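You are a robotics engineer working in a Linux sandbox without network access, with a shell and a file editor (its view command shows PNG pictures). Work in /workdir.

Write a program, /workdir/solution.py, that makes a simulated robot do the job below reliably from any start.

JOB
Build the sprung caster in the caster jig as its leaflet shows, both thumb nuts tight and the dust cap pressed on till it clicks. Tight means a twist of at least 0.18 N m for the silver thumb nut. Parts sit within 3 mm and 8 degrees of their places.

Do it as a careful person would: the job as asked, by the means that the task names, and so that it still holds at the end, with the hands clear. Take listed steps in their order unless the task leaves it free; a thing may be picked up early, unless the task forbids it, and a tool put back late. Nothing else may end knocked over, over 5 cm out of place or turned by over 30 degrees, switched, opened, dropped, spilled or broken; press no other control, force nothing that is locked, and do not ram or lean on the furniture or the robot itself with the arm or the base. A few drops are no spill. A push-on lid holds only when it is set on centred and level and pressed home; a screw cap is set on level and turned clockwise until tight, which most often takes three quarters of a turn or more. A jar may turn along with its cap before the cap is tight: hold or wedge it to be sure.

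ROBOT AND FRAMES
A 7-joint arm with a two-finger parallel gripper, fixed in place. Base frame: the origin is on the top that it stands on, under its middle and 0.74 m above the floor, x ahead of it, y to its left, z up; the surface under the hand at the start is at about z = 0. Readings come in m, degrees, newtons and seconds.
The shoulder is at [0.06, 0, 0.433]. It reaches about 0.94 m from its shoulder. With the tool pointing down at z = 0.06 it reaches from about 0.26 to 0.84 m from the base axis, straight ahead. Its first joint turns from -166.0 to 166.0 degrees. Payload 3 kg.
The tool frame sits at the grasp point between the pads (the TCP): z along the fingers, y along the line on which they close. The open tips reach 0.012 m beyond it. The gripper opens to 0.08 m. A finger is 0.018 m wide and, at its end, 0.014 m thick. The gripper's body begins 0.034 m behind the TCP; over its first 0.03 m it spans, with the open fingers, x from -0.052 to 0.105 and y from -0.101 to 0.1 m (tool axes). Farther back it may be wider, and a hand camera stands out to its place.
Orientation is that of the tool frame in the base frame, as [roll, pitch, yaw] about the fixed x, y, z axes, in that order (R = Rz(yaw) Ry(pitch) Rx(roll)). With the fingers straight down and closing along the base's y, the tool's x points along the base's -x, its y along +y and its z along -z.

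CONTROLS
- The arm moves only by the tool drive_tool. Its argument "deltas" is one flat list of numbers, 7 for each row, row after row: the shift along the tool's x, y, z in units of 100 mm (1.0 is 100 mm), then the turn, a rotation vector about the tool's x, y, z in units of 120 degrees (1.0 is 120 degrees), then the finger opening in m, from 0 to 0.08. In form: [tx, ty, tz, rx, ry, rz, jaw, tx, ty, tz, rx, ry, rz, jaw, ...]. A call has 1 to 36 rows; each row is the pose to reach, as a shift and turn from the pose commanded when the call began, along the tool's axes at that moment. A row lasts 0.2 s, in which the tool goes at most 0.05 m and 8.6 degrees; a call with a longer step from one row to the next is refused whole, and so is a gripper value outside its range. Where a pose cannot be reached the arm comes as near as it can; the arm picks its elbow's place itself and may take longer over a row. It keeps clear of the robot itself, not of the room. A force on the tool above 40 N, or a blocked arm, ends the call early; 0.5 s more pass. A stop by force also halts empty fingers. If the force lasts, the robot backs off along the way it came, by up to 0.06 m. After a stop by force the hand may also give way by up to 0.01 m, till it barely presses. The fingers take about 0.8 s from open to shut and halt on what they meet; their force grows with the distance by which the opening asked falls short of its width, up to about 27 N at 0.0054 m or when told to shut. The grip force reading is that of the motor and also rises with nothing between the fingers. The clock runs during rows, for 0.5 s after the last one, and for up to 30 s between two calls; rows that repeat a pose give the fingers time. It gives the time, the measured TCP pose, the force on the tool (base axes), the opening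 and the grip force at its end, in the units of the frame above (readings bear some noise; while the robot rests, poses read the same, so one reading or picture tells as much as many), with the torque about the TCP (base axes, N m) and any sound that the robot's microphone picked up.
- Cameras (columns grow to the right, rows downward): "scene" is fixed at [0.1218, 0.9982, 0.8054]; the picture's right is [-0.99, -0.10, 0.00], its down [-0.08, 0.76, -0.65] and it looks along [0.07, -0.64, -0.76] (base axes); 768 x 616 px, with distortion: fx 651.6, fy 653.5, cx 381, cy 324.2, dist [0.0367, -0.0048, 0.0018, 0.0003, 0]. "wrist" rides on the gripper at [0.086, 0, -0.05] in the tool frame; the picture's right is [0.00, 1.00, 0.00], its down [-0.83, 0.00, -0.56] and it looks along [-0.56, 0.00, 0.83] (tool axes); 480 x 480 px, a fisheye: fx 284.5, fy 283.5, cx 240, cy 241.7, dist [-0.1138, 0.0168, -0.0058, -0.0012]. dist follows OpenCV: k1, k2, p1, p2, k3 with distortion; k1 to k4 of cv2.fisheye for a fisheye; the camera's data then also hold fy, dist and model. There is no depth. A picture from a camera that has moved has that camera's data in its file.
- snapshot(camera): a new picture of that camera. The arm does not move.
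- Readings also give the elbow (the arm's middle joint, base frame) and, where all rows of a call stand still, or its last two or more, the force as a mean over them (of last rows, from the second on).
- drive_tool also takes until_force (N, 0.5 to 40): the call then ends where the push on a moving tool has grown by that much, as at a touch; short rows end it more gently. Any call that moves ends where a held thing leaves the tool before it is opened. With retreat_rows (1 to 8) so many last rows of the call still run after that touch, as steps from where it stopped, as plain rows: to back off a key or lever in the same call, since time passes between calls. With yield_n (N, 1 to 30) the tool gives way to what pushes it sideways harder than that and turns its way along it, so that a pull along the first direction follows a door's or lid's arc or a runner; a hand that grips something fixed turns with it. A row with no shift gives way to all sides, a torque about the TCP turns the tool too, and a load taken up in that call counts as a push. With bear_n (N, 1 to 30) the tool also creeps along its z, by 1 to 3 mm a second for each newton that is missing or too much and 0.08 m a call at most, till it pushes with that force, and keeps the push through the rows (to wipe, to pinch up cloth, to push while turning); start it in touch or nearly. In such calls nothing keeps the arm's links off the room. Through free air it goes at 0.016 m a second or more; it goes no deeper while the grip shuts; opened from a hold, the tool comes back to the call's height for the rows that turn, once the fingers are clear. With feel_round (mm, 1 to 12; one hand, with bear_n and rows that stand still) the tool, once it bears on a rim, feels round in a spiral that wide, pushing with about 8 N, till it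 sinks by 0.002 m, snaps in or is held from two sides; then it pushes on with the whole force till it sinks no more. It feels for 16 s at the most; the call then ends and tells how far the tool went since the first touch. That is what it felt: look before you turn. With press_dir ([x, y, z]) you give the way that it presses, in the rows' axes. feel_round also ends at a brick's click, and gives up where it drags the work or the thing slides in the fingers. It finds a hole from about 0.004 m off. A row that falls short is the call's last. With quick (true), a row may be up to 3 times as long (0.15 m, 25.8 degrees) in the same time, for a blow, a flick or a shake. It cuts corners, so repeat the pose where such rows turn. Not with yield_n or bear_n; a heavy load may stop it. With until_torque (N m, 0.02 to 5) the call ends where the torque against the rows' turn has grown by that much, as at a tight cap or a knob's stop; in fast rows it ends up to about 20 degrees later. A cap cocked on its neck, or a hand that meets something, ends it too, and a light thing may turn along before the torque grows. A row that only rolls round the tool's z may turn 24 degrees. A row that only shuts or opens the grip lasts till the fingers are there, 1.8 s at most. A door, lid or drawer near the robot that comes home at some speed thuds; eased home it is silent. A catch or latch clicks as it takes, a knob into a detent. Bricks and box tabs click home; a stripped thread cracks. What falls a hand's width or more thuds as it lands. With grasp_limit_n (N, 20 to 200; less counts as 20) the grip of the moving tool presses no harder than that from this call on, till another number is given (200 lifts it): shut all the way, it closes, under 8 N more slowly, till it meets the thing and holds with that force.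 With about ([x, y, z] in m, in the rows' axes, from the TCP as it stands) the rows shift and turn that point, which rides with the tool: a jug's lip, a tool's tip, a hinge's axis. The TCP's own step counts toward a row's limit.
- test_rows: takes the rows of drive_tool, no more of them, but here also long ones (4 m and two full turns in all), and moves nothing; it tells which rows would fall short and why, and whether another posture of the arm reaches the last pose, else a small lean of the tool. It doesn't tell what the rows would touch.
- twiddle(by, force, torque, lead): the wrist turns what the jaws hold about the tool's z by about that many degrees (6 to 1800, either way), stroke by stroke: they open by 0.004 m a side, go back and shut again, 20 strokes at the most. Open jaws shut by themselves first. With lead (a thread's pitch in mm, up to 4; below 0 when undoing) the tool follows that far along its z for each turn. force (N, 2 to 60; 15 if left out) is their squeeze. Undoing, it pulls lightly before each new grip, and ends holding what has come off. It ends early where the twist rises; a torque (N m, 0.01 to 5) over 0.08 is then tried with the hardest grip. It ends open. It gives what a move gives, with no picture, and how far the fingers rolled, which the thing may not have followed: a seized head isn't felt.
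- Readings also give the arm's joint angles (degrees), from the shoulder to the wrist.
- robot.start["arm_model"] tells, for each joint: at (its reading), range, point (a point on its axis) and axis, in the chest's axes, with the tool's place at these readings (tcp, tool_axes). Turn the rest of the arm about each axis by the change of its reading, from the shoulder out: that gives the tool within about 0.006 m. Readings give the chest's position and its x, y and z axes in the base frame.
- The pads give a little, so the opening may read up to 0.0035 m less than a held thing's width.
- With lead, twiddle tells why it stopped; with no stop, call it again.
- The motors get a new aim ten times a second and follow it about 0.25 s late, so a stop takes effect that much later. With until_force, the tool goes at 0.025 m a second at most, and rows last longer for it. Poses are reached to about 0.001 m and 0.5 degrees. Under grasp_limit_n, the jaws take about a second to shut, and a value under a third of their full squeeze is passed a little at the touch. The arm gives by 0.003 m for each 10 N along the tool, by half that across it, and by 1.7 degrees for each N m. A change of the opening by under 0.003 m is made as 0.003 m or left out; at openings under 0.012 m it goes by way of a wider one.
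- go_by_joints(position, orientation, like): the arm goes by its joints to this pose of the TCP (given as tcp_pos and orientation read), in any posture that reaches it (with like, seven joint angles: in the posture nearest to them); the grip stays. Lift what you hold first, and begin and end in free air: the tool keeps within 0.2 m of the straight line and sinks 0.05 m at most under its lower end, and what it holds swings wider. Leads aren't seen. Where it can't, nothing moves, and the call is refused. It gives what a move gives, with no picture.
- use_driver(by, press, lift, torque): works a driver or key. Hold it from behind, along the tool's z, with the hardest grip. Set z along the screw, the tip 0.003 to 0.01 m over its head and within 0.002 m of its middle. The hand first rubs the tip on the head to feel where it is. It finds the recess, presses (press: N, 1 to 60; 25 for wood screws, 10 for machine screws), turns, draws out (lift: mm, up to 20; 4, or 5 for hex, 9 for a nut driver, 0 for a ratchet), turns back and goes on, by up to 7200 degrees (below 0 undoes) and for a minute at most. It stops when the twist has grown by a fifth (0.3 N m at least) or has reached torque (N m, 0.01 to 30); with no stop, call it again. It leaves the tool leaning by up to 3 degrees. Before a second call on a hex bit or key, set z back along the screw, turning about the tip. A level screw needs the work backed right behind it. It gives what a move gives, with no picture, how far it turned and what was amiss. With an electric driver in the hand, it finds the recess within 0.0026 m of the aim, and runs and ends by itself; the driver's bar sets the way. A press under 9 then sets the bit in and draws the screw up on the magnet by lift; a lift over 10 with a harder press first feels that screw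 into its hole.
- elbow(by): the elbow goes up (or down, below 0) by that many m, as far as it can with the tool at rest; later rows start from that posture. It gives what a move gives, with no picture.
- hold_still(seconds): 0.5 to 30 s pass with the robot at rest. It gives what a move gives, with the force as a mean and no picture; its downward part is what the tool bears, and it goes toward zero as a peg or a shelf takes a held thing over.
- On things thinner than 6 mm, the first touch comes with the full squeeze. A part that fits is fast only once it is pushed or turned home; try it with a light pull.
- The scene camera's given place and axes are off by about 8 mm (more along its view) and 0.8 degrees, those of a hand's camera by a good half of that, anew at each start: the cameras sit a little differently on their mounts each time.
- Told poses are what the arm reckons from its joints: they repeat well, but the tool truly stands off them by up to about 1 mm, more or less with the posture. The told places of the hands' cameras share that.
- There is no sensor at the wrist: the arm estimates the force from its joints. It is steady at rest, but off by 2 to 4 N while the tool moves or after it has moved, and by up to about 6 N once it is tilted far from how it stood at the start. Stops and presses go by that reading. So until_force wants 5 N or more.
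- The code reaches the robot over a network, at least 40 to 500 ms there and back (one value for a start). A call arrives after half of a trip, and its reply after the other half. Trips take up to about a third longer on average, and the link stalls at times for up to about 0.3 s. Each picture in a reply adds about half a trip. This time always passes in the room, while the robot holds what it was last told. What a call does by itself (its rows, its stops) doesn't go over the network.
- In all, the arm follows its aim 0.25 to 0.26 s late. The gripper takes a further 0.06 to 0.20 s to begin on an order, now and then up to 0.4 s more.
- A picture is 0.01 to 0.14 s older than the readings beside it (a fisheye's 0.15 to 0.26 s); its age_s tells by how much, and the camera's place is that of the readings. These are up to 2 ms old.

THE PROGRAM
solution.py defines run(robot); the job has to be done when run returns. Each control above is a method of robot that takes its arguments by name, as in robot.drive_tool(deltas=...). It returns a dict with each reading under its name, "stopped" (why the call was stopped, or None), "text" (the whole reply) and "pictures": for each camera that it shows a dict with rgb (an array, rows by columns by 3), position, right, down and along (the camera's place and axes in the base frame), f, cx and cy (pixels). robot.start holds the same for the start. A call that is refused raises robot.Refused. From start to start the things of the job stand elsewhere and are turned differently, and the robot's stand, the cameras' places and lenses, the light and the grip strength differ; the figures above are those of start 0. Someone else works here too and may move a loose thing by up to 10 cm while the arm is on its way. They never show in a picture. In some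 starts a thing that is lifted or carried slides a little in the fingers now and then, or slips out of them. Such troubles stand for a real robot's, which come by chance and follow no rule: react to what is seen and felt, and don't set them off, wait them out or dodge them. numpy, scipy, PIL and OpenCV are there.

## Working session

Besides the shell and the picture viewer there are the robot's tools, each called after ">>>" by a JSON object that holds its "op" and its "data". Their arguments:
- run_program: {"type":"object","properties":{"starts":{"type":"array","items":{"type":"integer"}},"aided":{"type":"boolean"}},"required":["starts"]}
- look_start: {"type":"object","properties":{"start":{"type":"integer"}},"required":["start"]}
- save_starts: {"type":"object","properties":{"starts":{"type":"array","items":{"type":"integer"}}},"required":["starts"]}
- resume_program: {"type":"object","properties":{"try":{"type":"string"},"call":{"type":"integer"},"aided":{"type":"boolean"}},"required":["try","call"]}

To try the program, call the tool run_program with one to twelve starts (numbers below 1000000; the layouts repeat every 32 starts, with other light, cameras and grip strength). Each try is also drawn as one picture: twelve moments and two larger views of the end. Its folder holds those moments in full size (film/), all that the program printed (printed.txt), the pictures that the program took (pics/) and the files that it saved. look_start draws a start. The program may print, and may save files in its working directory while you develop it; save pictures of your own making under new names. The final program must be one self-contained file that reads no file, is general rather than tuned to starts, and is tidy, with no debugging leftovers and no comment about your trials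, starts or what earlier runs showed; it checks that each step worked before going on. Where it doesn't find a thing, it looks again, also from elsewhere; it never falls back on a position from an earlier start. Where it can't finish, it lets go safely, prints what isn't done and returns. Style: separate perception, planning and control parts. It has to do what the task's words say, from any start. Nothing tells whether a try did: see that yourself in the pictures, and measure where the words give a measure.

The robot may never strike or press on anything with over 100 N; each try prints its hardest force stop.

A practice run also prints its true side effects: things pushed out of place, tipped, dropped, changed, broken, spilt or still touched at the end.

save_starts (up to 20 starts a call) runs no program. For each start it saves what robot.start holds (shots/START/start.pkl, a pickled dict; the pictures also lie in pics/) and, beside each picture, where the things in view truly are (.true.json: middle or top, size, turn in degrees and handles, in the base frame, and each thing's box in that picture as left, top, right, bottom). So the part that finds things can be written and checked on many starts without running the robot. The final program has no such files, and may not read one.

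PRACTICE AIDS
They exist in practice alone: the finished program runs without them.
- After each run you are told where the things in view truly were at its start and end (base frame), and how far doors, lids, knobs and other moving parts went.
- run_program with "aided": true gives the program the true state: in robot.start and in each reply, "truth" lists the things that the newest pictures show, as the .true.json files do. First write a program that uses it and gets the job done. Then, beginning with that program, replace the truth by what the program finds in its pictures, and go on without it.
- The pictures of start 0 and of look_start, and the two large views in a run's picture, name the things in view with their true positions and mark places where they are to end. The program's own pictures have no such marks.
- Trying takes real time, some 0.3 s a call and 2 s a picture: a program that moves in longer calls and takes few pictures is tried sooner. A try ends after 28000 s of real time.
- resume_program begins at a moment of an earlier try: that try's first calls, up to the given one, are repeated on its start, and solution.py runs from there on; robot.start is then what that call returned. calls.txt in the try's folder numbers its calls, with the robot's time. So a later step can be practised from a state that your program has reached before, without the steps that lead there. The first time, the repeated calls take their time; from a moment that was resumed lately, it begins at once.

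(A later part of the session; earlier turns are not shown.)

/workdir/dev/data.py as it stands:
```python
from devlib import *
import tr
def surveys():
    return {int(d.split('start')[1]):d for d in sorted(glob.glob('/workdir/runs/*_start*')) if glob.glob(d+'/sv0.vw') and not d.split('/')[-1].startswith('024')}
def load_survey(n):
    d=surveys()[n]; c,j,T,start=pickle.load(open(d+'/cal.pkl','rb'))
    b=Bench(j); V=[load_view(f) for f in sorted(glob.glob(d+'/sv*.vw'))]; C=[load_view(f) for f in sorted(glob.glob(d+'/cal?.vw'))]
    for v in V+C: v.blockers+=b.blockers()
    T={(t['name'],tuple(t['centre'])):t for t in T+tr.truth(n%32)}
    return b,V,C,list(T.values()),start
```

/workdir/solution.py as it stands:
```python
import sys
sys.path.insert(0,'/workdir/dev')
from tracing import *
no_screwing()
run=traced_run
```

View /workdir/dev/v.png

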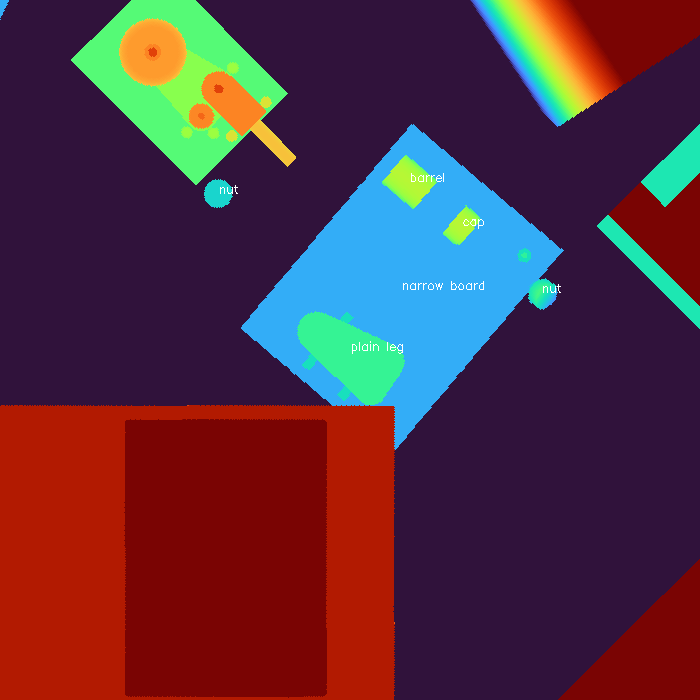

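```bash
cd /workdir; ls; wc -l src/*; cat dev/build.py; cat dev/header.txt
```

```text
dev
pics
runs
shots
solution.py
src
start0
   231 src/10_geometry.py
   199 src/15_models.py
   208 src/20_view.py
    37 src/25_hand_view.py
    71 src/30_plan_view.py
   216 src/40_bench.py
   229 src/42_finding.py
    77 src/44_tracking.py
    38 src/45_seats.py
    81 src/50_kinematics.py
    71 src/55_clearance.py
   177 src/60_routes.py
   329 src/65_grips.py
   127 src/67_hauls.py
    96 src/70_arm.py
   113 src/75_rig.py
   143 src/80_scout.py
   266 src/85_handler.py
   180 src/90_job.py
  2889 total
"""python build.py [dev|noscrew|final]: write /workdir/solution.py"""
import glob,sys
mode=sys.argv[1]
if mode=='final':
    text=open('/workdir/dev/header.txt').read()+''.join(open(f).read() for f in sorted(glob.glob('/workdir/src/*.py')))
else:
    text="import sys\nsys.path.insert(0,'/workdir/dev')\nfrom tracing import *\n"+{'noscrew':"no_screwing()\n",'probe':"probing()\nno_screwing(['pivot nut'])\n",'onenut':"no_screwing(['pivot nut'])\n"}.get(mode,"")+"run=traced_run\n"
open('/workdir/solution.py','w').write(text)
"""Builds the sprung caster in the caster jig, in the order of its leaflet.

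Perception lays shapes of the jig, the boards and the parts on the edges in the cameras' pictures.
Planning chooses grips, routes and places to look from over a height map of the bench.
Control takes each part to its seat, feels it home and looks at the result before it goes on.
"""
```

```bash
cd /workdir; cat src/90_job*
```

```text
# =============================================================================
# The job
# =============================================================================

class Job:
    """Builds the caster, seat after seat."""

    def __init__(self, robot):
        self.rig = Rig(robot)
        self.kinematics = self.rig.arm.kinematics
        self.scout, self.handler = Scout(self.rig), Handler(self.rig)

    @property
    def bench(self):
        return self.rig.bench

    def _planner(self, thing):
        seat = next(seat for seat in self.bench.open_seats() if seat.kind == thing.kind)
        return GripPlanner(self.kinematics, self.bench, thing, seat)

    def _pick_up(self, thing, views, plans):
        """Lift the part by the first of the plans that the arm can follow. Returns that plan, or None."""
        for plan in islice(plans, 6):
            thing.pose = plan.where
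            if self.handler.grasp(thing, plan.grip, views):
                self.handler.lift()
                return plan
        return None

    def _park(self, thing, views, plans):
        plan = self._pick_up(thing, views, plans)
        if plan is not None:
            self.handler.park(plan.goals)
        return plan is not None

    def _put_aside(self, thing):
        """Move a part that isn't needed yet to a free place. Tells whether that was done."""
        views = self.scout.inspect(thing)
        planner = self._planner(thing)
        return bool(views) and (self._park(thing, views, planner.by_parking()) or self._park(thing, views, planner.by_rough_grip()))

    def _clear_round(self, point, wanted):
        """Move away one of the parts that lie near the point, to make room for handling the wanted one."""
        if not any(self._put_aside(other) for other in self.bench.parts_near(point, 0.25) if other is not wanted):
            self.bench.doubt(wanted)
            raise Setback(f"the hand has no room to handle the {wanted.kind}")

    def _haul(self, board, hauls):
        if not any(self.handler.haul(board, haul) for haul in hauls[:40:5]):
            return False
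        self.scout.inspect_board(board)
        return True

    def _make_way(self, thing, views):
        """Do one thing toward getting at a part that no proper grip can reach."""
        board = self.bench.board_under(thing)
        if board is not None and self._haul(board, HaulPlanner(self.kinematics, self.bench, board).uncovering(thing)):
            return
        if not self._park(thing, views, self._planner(thing).by_rough_grip()):
            self._clear_round(thing.middle, thing)

    def _insert(self, thing, seat, plan):
        """Put the held part into its seat. One that slips out in line with the seat may have got there all the same."""
        try:
            self.handler.insert(seat, plan.goals)
        except Slip:
            home, way = self.bench.home(seat)
            if np.linalg.norm(np.cross(thing.middle - apply(home, thing.shape.middle), way)) > 0.01:
                raise
            self.bench.things.append(thing)

    def _fasten(self, thing, seat):
        """Do what the part needs once it is in its seat, and let go. Tells whether that worked."""
        handler = self.handler
        fasten = {"nut": handler.screw, "cap": handler.press}.get(seat.kind)
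        fast = fasten is None or (self.rig.held is not None and fasten(seat))
        if self.rig.held is not None:
            handler.release()
        if seat.top:
            return abs(handler.tamp(GripPlanner(self.kinematics, self.bench, thing, seat).tamping_tools())) < Scout.HOME
        return fast

    def _fit(self, thing, seat, plan):
        """Put the held part into its seat and see that it is home; grip it and try again if it is not."""
        self.rig.arm.clicked = False
        self._insert(thing, seat, plan)
        for _ in range(4):
            fast = self._fasten(thing, seat)
            home, views = self.scout.check(thing, seat)
            if fast and home:
                thing.seat = seat
                return
            thing.pose = thing.pose @ self.handler.target
            if self.handler.short or not self.handler.grasp(thing, plan.grip, views):
                break
            self.handler.push(seat)
        lifts_off = seat.way[2] and seat.kind != "nut"
        raise (Setback if lifts_off else Impasse)(f"the {seat.name} doesn't go home")

    def fill(self, seat):
        upset = False
        for _ in range(12):
            try:
                self.handler.put_down(seat)
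                if upset or seat.host == "crown":
                    self.scout.inspect_host(seat)
                thing, views = self.scout.locate(seat.kind)
                planner, upset = self._planner(thing), False
                plan = self._pick_up(thing, views, planner.direct())
                if plan is not None:
                    return self._fit(thing, seat, plan)
                if planner.seat_is_blocked:
                    self._clear_round(self.bench.home(seat)[0][:3, 3], thing)
                elif not self._park(thing, views, planner.by_parking()):
                    self._make_way(thing, views)
            except Setback as setback:
                print(f"{seat.name}: {setback}")
                upset = True
        raise Impasse(f"the {seat.name} could not be fitted")

    def clear_jig(self):
        """Move away the parts beside the jig that the growing caster would shut in."""
        for thing in self.bench.parts_near(self.bench.jig[:3, 3], 0.2):
            last_seat = [seat for seat in SEATS if seat.kind == thing.kind][-1]
            later = GripPlanner(self.kinematics, self.bench.foreseen(last_seat), thing, last_seat)
            try:
                if later.difficulty > self._planner(thing).difficulty + 2.5:
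                    self._put_aside(thing)
            except Setback as setback:
                print(f"{thing.kind}: {setback}")
                self.handler.put_down(last_seat)

    def put_boards_back(self):
        """Return the boards that were pulled far out of their places. Tells whether none is left so."""
        for _ in range(4):
            planners = [HaulPlanner(self.kinematics, self.bench, b) for b in self.bench.boards() if b.kind in self.bench.hauled_from]
            astray = [planner for planner in planners if planner.is_astray]
            if not astray:
                return True
            try:
                self._haul(astray[0].board, astray[0].returning())
            except Setback as setback:
                print(f"{astray[0].board.kind}: {setback}")
                self.scout.survey()
        return False

    def build(self):
        self.scout.find_jig()
        self.scout.survey()
        self.clear_jig()
        for seat in SEATS:
            self.fill(seat)
            boards_back = self.put_boards_back()
        if not boards_back:
            raise Setback("a kitting board is still out of its place")

    def stand_down(self):
        """Leave the hand empty and well above the bench."""
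        arm = self.rig.arm
        try:
            if self.rig.held is not None:
                self.handler.put_down(self._planner(self.rig.held).seat)
        except Setback:
            if self.rig.held is not None:
                self.handler.let_go_here()
        arm.move(moved(arm.aim, UP * max(0.22 - arm.aim[2, 3], 0)), rest=2)


def run(robot):
    job = Job(robot)
    try:
        job.build()
        print("The caster is built.")
    except (Setback, Impasse, robot.Refused) as reason:
        left = SEATS if job.bench is None else job.bench.open_seats()
        print(f"Not finished: {reason}. Not fitted: {', '.join(seat.name for seat in left) or 'nothing'}.")
    finally:
        job.stand_down()
```

```bash
cd /workdir/dev; cat t_plan.py; nproc; free -m
```

```text
from data import *
BS=pickle.load(open('/workdir/dev/benches.pkl','rb'))
def bench_for(s):
    start=pickle.load(open(f'/workdir/shots/{s}/start.pkl','rb')); J,things=BS[s]; b=Bench(J)
    for k,P in things:
        if not any(t.kind==k and distance(t.pose[:3,3],P[:3,3])<.01 for t in b.things): b.things.append(Thing(k,P))
    if not b.loose('leaflet'): b.things.append(Thing('leaflet',J@shift(.05,.40)))
    return b,Kinematics(start)
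def sty(g): return g.style if g.style=='rough' else str(g.style[-2:]).replace(' ','')+(f'w{g.width*1000:.0f}' if isinstance(g.style[0],tuple) else str(g.style[0]))
def do_haul(b,H,h):
    b.hauled_from.setdefault(H.board.kind,H.board.pose); M=h.motions[-1]; g,a=H.strayed(M)
    for t in H.cargo: t.pose=M@t.pose
    return f"haul(w{h.grip.width*1000:.0f} {(h.shifts[-1,:2]*1000).round()} n{len(h.shifts)-1} off{g*1000:.0f}/{a:.0f})"
def do_park(b,th,p):
    T=p.goals[0][0]; th.pose=T@turn_onto(settled(th.kind,T[2,:3]),T[2,:3]); th.pose=set_on_floor(b,th.shape,pose(axes=th.pose[:3,:3]),th.middle)
    if p.grip.style=='rough':
        W=p.where@p.grip.tool; R=RoughGrips(None,None,Thing(th.kind,p.where),0); pu,sk=R._purchase(W[None])
        return f'rough(lean{angle_between(W[:3,2],-UP):.0f} purchase{pu[0]*1000:.1f} skew{sk[0]:.0f})'
    return f'park({sty(p.grip)},t{angle_between(T[:3,2],UP):.0f})'
if __name__=='__main__':
  for s in [int(a) for a in sys.argv[1:]] or range(32):
    b,kin=bench_for(s); out=[]; t0=time.time()
    for seat in SEATS[1:]:
        for th in b.loose(seat.kind):
            if distance(th.middle,b.jig[:3,3])<.2 and not GripPlanner(kin,b.foreseen(seat),th,seat).picks:
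                p=next(GripPlanner(kin,b,th,seat).by_parking(),None)
                if p: out.append(f'early {th.kind} '+do_park(b,th,p))
    for seat in SEATS:
        th=b.loose(seat.kind)[0]; note=''
        for k in range(5):
            P=GripPlanner(kin,b,th,seat); d=next(P.direct(),None)
            if d:
                g=d.grip; c=next(c for c,w,gg in P.picks if gg is g and w is d.where)
                if note or c>3.2 or angle_between((d.where@g.tool)[:3,2],-UP)>25: out.append(f'{seat.name}:{note}{sty(g)} c{c:.1f}')
                break
            p=next(P.by_parking(),None)
            if p is None:
                t1=time.time(); H=[HaulPlanner(kin,b,B) for B in b.boards() if th in b.riders(B)]; hs=H and H[0].uncovering(th)
                if hs: note+=do_haul(b,H[0],hs[0])+f'{time.time()-t1:.0f}s '; continue
                p=next(P.by_rough_grip(),None); note+=f'{time.time()-t1:.0f}s'
            if p is None: out.append(f'{seat.name}:{note}**NONE{len(P.picks)}** at {th.middle.round(3)}'); break
            note+=do_park(b,th,p)
        else: out.append(f'{seat.name}:{note}**LOOP**')
        th.pose=b.home(seat)[0]; th.seat=seat
    for B in b.boards():
        H=HaulPlanner(kin,b,B)
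        if H.strayed(np.eye(4))[0]>.035: t1=time.time(); hs=H.returning(); out.append('back '+(do_haul(b,H,hs[0]) if hs else '**NONE**')+f'{time.time()-t1:.0f}s')
    print(s,'; '.join(out),f'{time.time()-t0:.0f}s',flush=True)
2
               total        used        free      shared  buff/cache   available
Mem:            3984         359        3355          13         524        3624
Swap:              0           0           0
```

```bash
cd /workdir; cat src/70_arm* src/75_rig* src/85_handler*
```

```text
# =============================================================================
# Control: moving the arm and the gripper
# =============================================================================

class Setback(Exception):
    """A step didn't work, but may be tried again."""


class Slip(Setback):
    """The part has left the fingers."""


class Impasse(Exception):
    """To go on would do harm."""


class Arm:
    """The robot's controls in terms of poses in the base frame."""

    MAX_ROWS = 36

    def __init__(self, robot):
        self.robot = robot
        self.kinematics = Kinematics(robot.start)
        self.clicked = False
        self._note(robot.start)
        self.aim = self.tool
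        self.jaw = float(np.clip(self.width, 0, 0.08))

    def _note(self, reading):
        self.reading = reading
        self.tool = measured_pose(reading)
        self.width = reading["gripper_width"]
        self.force = np.array(reading["wrist_force"])
        self.twisting = float(self.tool[:3, 2] @ reading["moment"])
        self.joints = np.radians(reading["joint angles"])
        self.clicked |= any(sound in str(reading.get("heard")) for sound in ("snap", "click"))
        return reading

    def act(self, control, **arguments):
        """Call a control that moves the arm by itself."""
        reading = self._note(getattr(self.robot, control)(**arguments))
        self.aim = self.tool
        return reading

    def picture(self, camera):
        return self.robot.snapshot(camera=camera)["pictures"][camera]

    def _deltas(self, path):
        deltas, turned = [], np.zeros(3)
        for step in (inverse(self.aim) @ p for p in path):
            short_way = rotation_vector(step)
            turned = min((short_way, short_way - 360 * unit(short_way)), key=lambda way: distance(way, turned))
            deltas += [*(step[:3, 3] * 10), *(turned / 120), self.jaw]
        return [float(value) for value in deltas]

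    def drive(self, path, **options):
        """Go through these poses, one a row. Returns why the arm stopped early, or None."""
        for first in range(0, len(path), self.MAX_ROWS):
            rows = path[first:first + self.MAX_ROWS]
            reading = self._note(self.robot.drive_tool(deltas=self._deltas(rows), **options))
            gap = inverse(rows[-1]) @ self.tool
            astray = np.linalg.norm(gap[:3, 3]) > 0.012 or np.linalg.norm(rotation_vector(gap)) > 4
            if reading["stopped"] or astray or "bear_n" in options:
                self.aim = self.tool
                return reading["stopped"] or ("fell short" if astray and "bear_n" not in options else None)
            self.aim = rows[-1]
        return None

    def can_drive(self, path):
        """Ask the robot whether it would get through these poses."""
        picked = np.unique(np.linspace(0, len(path) - 1, min(len(path), 30)).round().astype(int))
        try:
            reply = self.robot.test_rows(deltas=self._deltas([path[k] for k in picked]))
        except self.robot.Refused:
            return True
        return "would fall short" not in reply["text"]

    def change_posture(self, joints):
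        """Take up these joint angles, which leave the tool where it is."""
        try:
            self.act("go_by_joints", position=list(self.reading["tcp_pos"]), orientation=list(self.reading["orientation"]),
                     like=np.degrees(joints).tolist())
        except self.robot.Refused:
            self.act("elbow", by=0.3)

    def move(self, target, speed=0.15, rest=0, **options):
        return self.drive(line(self.aim, target, speed) + [target] * rest, **options)

    def grip(self, opening, **options):
        """Set the fingers' opening and wait for them."""
        self.jaw = float(np.clip(opening, 0, 0.08))
        self.drive([self.aim] * 3, **options)
        return self.width


class Rig:
    """The arm with its cameras, moving about the bench without touching anything."""

    def __init__(self, robot):
        self.arm = Arm(robot)
        self.router = Router(self.arm.kinematics)
        self.correction = np.eye(4)
        self.bench = None
        self.held, self.in_hand = None, None

    @property
    def opening(self):
        return max(self.arm.jaw, self.arm.width)

    def obstacles(self):
        return Obstacles(self.bench, (self.held,))

    def headroom(self, tools):
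        return self.obstacles().headroom(tools, self.opening, WIDE, self.load())

    def load(self):
        return None if self.held is None else apply(self.in_hand, self.held.shape.points)

    def snap(self):
        """A picture from where the hand is."""
        view = hand_view(self.arm.picture("wrist"), self.arm.tool, self.arm.width, self.correction)
        if self.bench is not None:
            view.blockers += self.bench.blockers()
        return view

    def _straighten(self, may_rise):
        """Bring the elbow and the wrist back to their plain posture if they have wandered. Tells whether it did."""
        arm, kinematics = self.arm, self.arm.kinematics
        for rise in (0, 0.04, 0.08, 0.14) if may_rise else (0,):
            plain = kinematics.solve(moved(arm.aim, rise * UP))[0]
            if not (np.abs(plain - arm.joints)[[2, 4]] > np.radians([15, 30] if may_rise else [25, 50])).any():
                continue
            swaying = kinematics.chain(np.linspace(arm.joints, kinematics.solve(arm.aim)[0] if rise else plain, 9))[0]
            if np.isfinite(swaying).all() and self.headroom(moved(swaying, rise * UP)).min() > 0.01:
                if rise:
                    arm.move(moved(arm.aim, rise * UP), rest=1)
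                arm.change_posture(plain)
                return True
        return False

    def _follow(self, path):
        """Drive along the rows: briskly in the open, slowly and ready for a touch wherever things are near."""
        arm = self.arm
        near = self.obstacles().headroom([arm.aim, *path], self.opening, BRISK, self.load()) < 0
        for careful, steps in groupby(zip(near[:-1] | near[1:], path), key=lambda step: step[0]):
            rows = [row for _, row in steps]
            stop = arm.drive(rows + rows[-1:] * 2, **{"until_force": 15} if careful else {})
            if stop:
                raise Setback(f"the arm stopped on its way: {stop}")

    def _forearm_has_room(self, onward):
        """Tell whether the arm could go through these poses in the posture that it has now."""
        arm = self.arm
        shifts = np.reshape([(tool - arm.aim)[:3, 3] for tool in onward], (-1, 1, 3))
        return self.obstacles().forearm_is_clear(arm.kinematics, np.tile(arm.joints, (len(shifts), 1)), FAIR, shifts).all()

    def travel(self, goal, onward=()):
        """Go to the goal, if there is a clear way from which the arm could also go onward. Tells whether it is ready to."""
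        arm = self.arm
        if self.held is None:
            self._straighten(may_rise=False)
        for last_try in (False, True):
            paths = list(islice(self.router.routes(self.obstacles(), arm.aim, goal, self.opening, self.load()), 3))
            path = next((path for path in paths if arm.can_drive(path + list(onward))), None)
            if path is not None:
                self._follow(path)
                if not onward or self._forearm_has_room(onward):
                    return True
            if last_try or not paths or not self._straighten(may_rise=True):
                return False

    def look(self, point, facing=None, range_=0.17, slant=10.0):
        """A picture of the point from the best place that the hand can get to."""
        facing = heading(-self.arm.aim[:3, 0]) if facing is None else facing
        for tool in self.router.viewpoints(self.obstacles(), point, facing, range_, slant, self.opening)[:10]:
            if self.travel(tool):
                return self.snap()
        raise Setback("there is no place to look from")

    def sweep(self, points, range_):
        """Pictures, one after the other, that between them show nearly all of these points."""
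        enough = 0.01 * len(points)
        while len(points) > enough:
            lookouts = self.router.lookouts(self.obstacles(), self.arm.aim, points, range_, self.opening)
            seen = next((seen for tool, seen in lookouts[:10] if seen.sum() > enough / 2 and self.travel(tool)), None)
            if seen is None:
                return
            points = points[~seen]
            yield self.snap()

    def calibrate(self):
        """Look at the jig from several sides, to learn its pose and how the hand's camera sits. Tells whether that worked."""
        top = apply(self.bench.jig, [0, 0, JIG_TOP * MM])
        bearing = self.arm.kinematics.bearing(top)
        views = []
        for twist, pitch, slant, range_ in ((0, 0, 20, 0.2), (-70, -15, 40, 0.19), (-70, 25, 0, 0.17), (0, 25, 10, 0.16),
                                            (20, -15, 45, 0.2), (80, 20, 5, 0.17), (120, 0, 25, 0.18)):
            tool = looking_at(top, bearing + twist, pitch, slant, range_)
            if self.headroom(tool)[0] > 0 and self.travel(tool):
                views.append(self.snap())
        if len(views) < 4:
            return False
        correction, jig, support = calibrate(views, self.bench.jig)
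        if support > 0.5:
            self.correction, self.bench.jig = correction, jig
        return support > 0.5


# =============================================================================
# Control: handling the parts
# =============================================================================

class Handler:
    """Takes parts, sets them down, puts them into their seats and fastens them."""

    THREAD_PITCH, TIGHT_TORQUE = 1.25, 0.25

    def __init__(self, rig):
        self.rig, self.arm = rig, rig.arm
        self.grip, self.support = None, 0.0
        self.target, self.short = None, 0.0

    def _move(self, target, speed, **options):
        """A move that has to go through."""
        stop = self.arm.move(target, speed, **options)
        if stop:
            raise Setback(f"the hand was held up: {stop}")

    def _rise(self):
        arm = self.arm
        way = way_in(arm.aim)
        arm.move(moved(arm.aim, way * 0.02), 0.04)
        arm.move(moved(arm.aim, way * (HOVER - 0.02)), rest=2)

    def _descend(self, tool, gently):
        """Bring the open fingers down to this pose; a light touch just before it does no harm."""
        arm, way = self.arm, way_in(tool)
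        self._move(moved(tool, way * 0.03), 0.1, rest=1)
        rows = line(arm.aim, moved(tool, way * 0.008), 0.025)
        stop = arm.drive(rows + line(rows[-1], tool, 0.006 if gently else 0.02) + [tool] * 2, until_force=10)
        lag = (tool - arm.tool)[:3, 3]
        if stop and np.linalg.norm(lag) > 0.0025:
            raise Setback(f"the hand was held up: {stop}")
        if not stop and np.linalg.norm(lag) > 0.0012:
            arm.move(moved(tool, lag), 0.005, rest=1, until_force=6)

    def _close(self, grip):
        if abs(self.arm.grip(0) - grip.width) > 0.004:
            raise Setback(f"the fingers closed to {self.arm.width / MM:.1f} mm instead of {grip.width / MM:.1f}")

    def _open_and_rise(self, opening):
        self.arm.grip(opening)
        self._rise()

    def _check_hold(self):
        """Make sure that the part is still between the fingers. If not, open them, lest they have closed on something else."""
        rig = self.rig
        if rig.held is not None and self.arm.width < self.grip.width - 0.004:
            thing = rig.held
            self.release()
            rig.bench.lose(thing, thing.middle)
            raise Slip(f"the {thing.kind} has slipped out of the fingers")

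    def _follow(self, thing, views):
        views.append(self.rig.bench.focus(self.rig.snap(), thing.middle))
        if not track(thing, views):
            thing.steady = False
            raise Setback(f"the {thing.kind} is not where it was")

    def grasp(self, thing, grip, views):
        """Close the fingers on the part. Tells whether the hand could get to it at all."""
        rig, arm, tool = self.rig, self.arm, thing.pose @ grip.tool
        self.grip, arm.jaw = grip, grip.wide
        if not rig.travel(moved(tool, way_in(tool) * HOVER), onward=[tool]):
            return False
        self._follow(thing, views)
        tool = pose((thing.pose @ grip.tool)[:3, 3], tool[:3, :3]) if grip.style == "rough" else thing.pose @ grip.tool
        try:
            self._descend(moved(tool, -UP * SINK.get(thing.kind, 0)), gently=grip.style == "rough" or thing.kind in SINK)
            self._follow(thing, views)
            self._close(grip)
        except Setback:
            thing.steady = False
            thing.failed_grips.append(tool)
            self._open_and_rise(grip.wide)
            raise
        in_hand = inverse(arm.tool) @ thing.pose
        centred = shift(y=-apply(in_hand, grip.tool[:3, 3])[1]) @ in_hand
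        rig.held, view = thing, rig.bench.focus(rig.snap(), thing.middle)
        rig.in_hand, self.support = track_in_hand(thing.shape, view, centred, (1, 1, 0.1, 0.5, 0.3, 1.5))
        return True

    def lift(self):
        """Raise the part, by way of a step aside if something hangs over it."""
        rig, arm, thing = self.rig, self.arm, self.rig.held
        rig.bench.empty_holders.add(thing.holder)
        thing.holder, thing.failed_grips = None, []
        aside = rig.obstacles().way_out(arm.aim, rig.opening, rig.load())
        if aside is not None:
            arm.move(moved(arm.aim, (aside - arm.aim)[2, 3] * UP), 0.02)
            arm.move(aside, 0.02, until_force=10)
        self._rise()
        self._check_hold()

    def release(self):
        """Let go and draw the hand clear, with the wrist turned well back from its stops."""
        rig, arm = self.rig, self.arm
        rig.held.pose, rig.held = arm.tool @ rig.in_hand, None
        self._open_and_rise(self.grip.loose)
        wrist = np.degrees(arm.joints[6])
        if not -185 < wrist < 95:
            rig.travel(arm.aim @ turn("z", np.clip(wrist, -150, 60) - wrist))

    def _look_at_load(self):
        """Take a picture and renew from it how the part sits in the fingers."""
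        rig = self.rig
        self._check_hold()
        view, shape = rig.snap(), rig.held.shape
        rig.in_hand, support = track_in_hand(shape, view, rig.in_hand, (0.3, 0.3, 1.5, 0.3, 0.7, 0.3))
        if support < 0.75 * self.support:
            slid, support_if_slid = slid_in_hand(shape, view, rig.in_hand)
            rig.in_hand = slid if support_if_slid > support + 0.15 else rig.in_hand
        return view.behind(shape, view.tool @ rig.in_hand)

    def park(self, goals):
        """Stand the part on the bench, at the first of the goals that the hand can get to."""
        rig, arm = self.rig, self.arm

        def tool(height):
            return moved(target @ inverse(rig.in_hand), height * UP)

        for target, short in goals[:8]:
            if rig.travel(tool(HOVER), onward=[tool(short)]):
                self._look_at_load()
                self._move(tool(0.006), 0.06, rest=1)
                arm.move(tool(short or -0.002), 0.004, until_force=6)
                self._check_hold()
                rig.held.steady = False
                return self.release()
        raise Setback("there is no way to a free place")

    def haul(self, board, haul):
        """Pull a board along by its peg or rail. Tells whether the hand could get to that at all."""
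        rig, arm, tool = self.rig, self.arm, board.pose @ haul.grip.tool
        way = [moved(tool, step) for step in haul.shifts]
        arm.jaw = haul.grip.wide
        if not rig.travel(moved(tool, way_in(tool) * HOVER), onward=way):
            return False
        rig.bench.hauled_from.setdefault(board.kind, board.pose)
        try:
            self._descend(tool, gently=True)
            self._close(haul.grip)
            arm.drive([row for a, b in zip(way, way[1:]) for row in line(a, b, 0.02)] + way[-1:] * 2, until_force=26)
            rig.bench.move_board(board, haul.motions[np.argmin(distance(haul.shifts, (arm.tool - tool)[:3, 3]))])
        finally:
            self._open_and_rise(haul.grip.wide)
        return True

    def _seat_tool(self, seat, gap):
        """The tool's pose with the part that far out of its seat."""
        home, way = self.rig.bench.home(seat)
        return moved(home @ self.target @ inverse(self.rig.in_hand), way * gap)

    def _gap(self, seat):
        home, way = self.rig.bench.home(seat)
        return float((self.arm.tool @ self.rig.in_hand - home)[:3, 3] @ way)

    def _line_up(self, seat, goals):
        """Bring the part in front of its seat, and measure both from there."""
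        rig = self.rig
        for self.target, self.short in goals[:8]:
            if rig.travel(self._seat_tool(seat, seat.lead + 0.012), onward=[self._seat_tool(seat, self.short)]):
                view = self._look_at_load()
                if seat.host != "crown":
                    track_assembly(rig.bench, view, seat)
                return self._move(self._seat_tool(seat, seat.lead + 0.002), 0.03, rest=1)
        raise Setback(f"there is no way to the {seat.name}'s seat")

    def push(self, seat):
        """Slide the part in, slowly wherever it may touch. Tells whether it got as far as it should."""
        bottom = self.short or seat.bottom
        legs = [(seat.lead - 0.005, 0.004), (bottom + 0.004, 0.01), (bottom - (0.001 if self.short else seat.play), 0.003)]
        for gap, speed in legs:
            if gap < self._gap(seat) and self.arm.move(self._seat_tool(seat, gap), speed, until_force=seat.force):
                break
        self._check_hold()
        return self._gap(seat) < bottom + 0.003

    def _feel(self, seat):
        """With the part resting on a rim, feel round for the way in. Tells whether the part sank; it then counts as lined up."""
        rig, arm, before = self.rig, self.arm, self._gap(seat)
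        arm.drive([arm.aim] * 3, bear_n=8, feel_round=3, press_dir=(-rig.bench.home(seat)[1] @ arm.aim[:3, :3]).tolist())
        self._check_hold()
        if self._gap(seat) > before - 0.002:
            return False
        rig.in_hand = inverse(arm.tool) @ self._seat_tool(seat, self._gap(seat)) @ rig.in_hand
        return True

    def insert(self, seat, goals):
        try:
            for _ in range(3):
                self._line_up(seat, goals)
                if self.push(seat) or (self._feel(seat) and self.push(seat)):
                    return
                self.arm.move(self._seat_tool(seat, seat.lead + 0.012), 0.03)
            raise Setback(f"the {seat.name} jams")
        finally:
            self._check_hold()

    def tamp(self, tools):
        """Press a ring down, with the fingers astride its stud. Returns how far it then stands out."""
        arm = self.arm
        arm.jaw = 0.02
        tool = next((tool for tool in tools[:6] if self.rig.travel(moved(tool, HOVER * UP), onward=[tool])), None)
        if tool is None:
            return 0.0
        try:
            self._move(moved(tool, (self.short + 0.003) * UP), 0.05, rest=1)
            arm.grip(0.0105)
            for force in (10, 20):
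                arm.move(moved(tool, -0.008 * UP), 0.004, until_force=force)
                if arm.tool[2, 3] < tool[2, 3] + 0.001:
                    break
            return arm.tool[2, 3] - tool[2, 3]
        finally:
            self._open_and_rise(0.02)

    def _tighten(self):
        """Turn the nut a little at a time with the hardest grip. Returns the twist that it has stood up to at least twice."""
        arm = self.arm
        arm.jaw, wrist, twists = arm.width, np.degrees(arm.joints[6]), []
        arm.move(arm.aim @ turn("z", min(wrist, 50) - wrist))
        arm.grip(0)
        for _ in range(6):
            arm.drive([arm.aim @ turn("z", angle) for angle in (1, 2, 3)])
            twists.append(arm.twisting)
        arm.grip(self.grip.loose)
        return arm.twisting - sorted(twists)[1]

    def screw(self, seat):
        """Run the nut down and tighten it. Tells whether it is tight."""
        arm = self.arm
        for _ in range(6):
            before = arm.tool[2, 3]
            arm.act("twiddle", by=720, force=25, torque=0.22, lead=self.THREAD_PITCH)
            if (arm.reading["stopped"] or before - arm.tool[2, 3] < 0.001) and self._tighten() > self.TIGHT_TORQUE:
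                return True
        return False

    def press(self, seat):
        """Press the cap on, harder and harder. Tells whether it clicked."""
        arm = self.arm
        for force in (14, 20, 28):
            arm.move(self._seat_tool(seat, self._gap(seat) - 0.01), 0.004, until_force=force)
            if arm.clicked:
                return True
        return False

    def put_down(self, seat):
        """Set down whatever the hand still holds."""
        rig = self.rig
        self._check_hold()
        if rig.held is not None:
            self.park(GripPlanner(self.arm.kinematics, rig.bench, rig.held, seat).resting_places(self.grip))

    def let_go_here(self):
        """As a last resort, lower the held part until it rests on something and let go."""
        arm = self.arm
        room = self.rig.obstacles().headroom(arm.aim, self.rig.opening, BARE, self.rig.load())[0]
        arm.move(moved(arm.aim, -UP * max(room - 0.01, 0)), 0.025, until_force=6)
        arm.move(moved(arm.aim, -UP * 0.015), 0.004, until_force=6)
        self.release()
```

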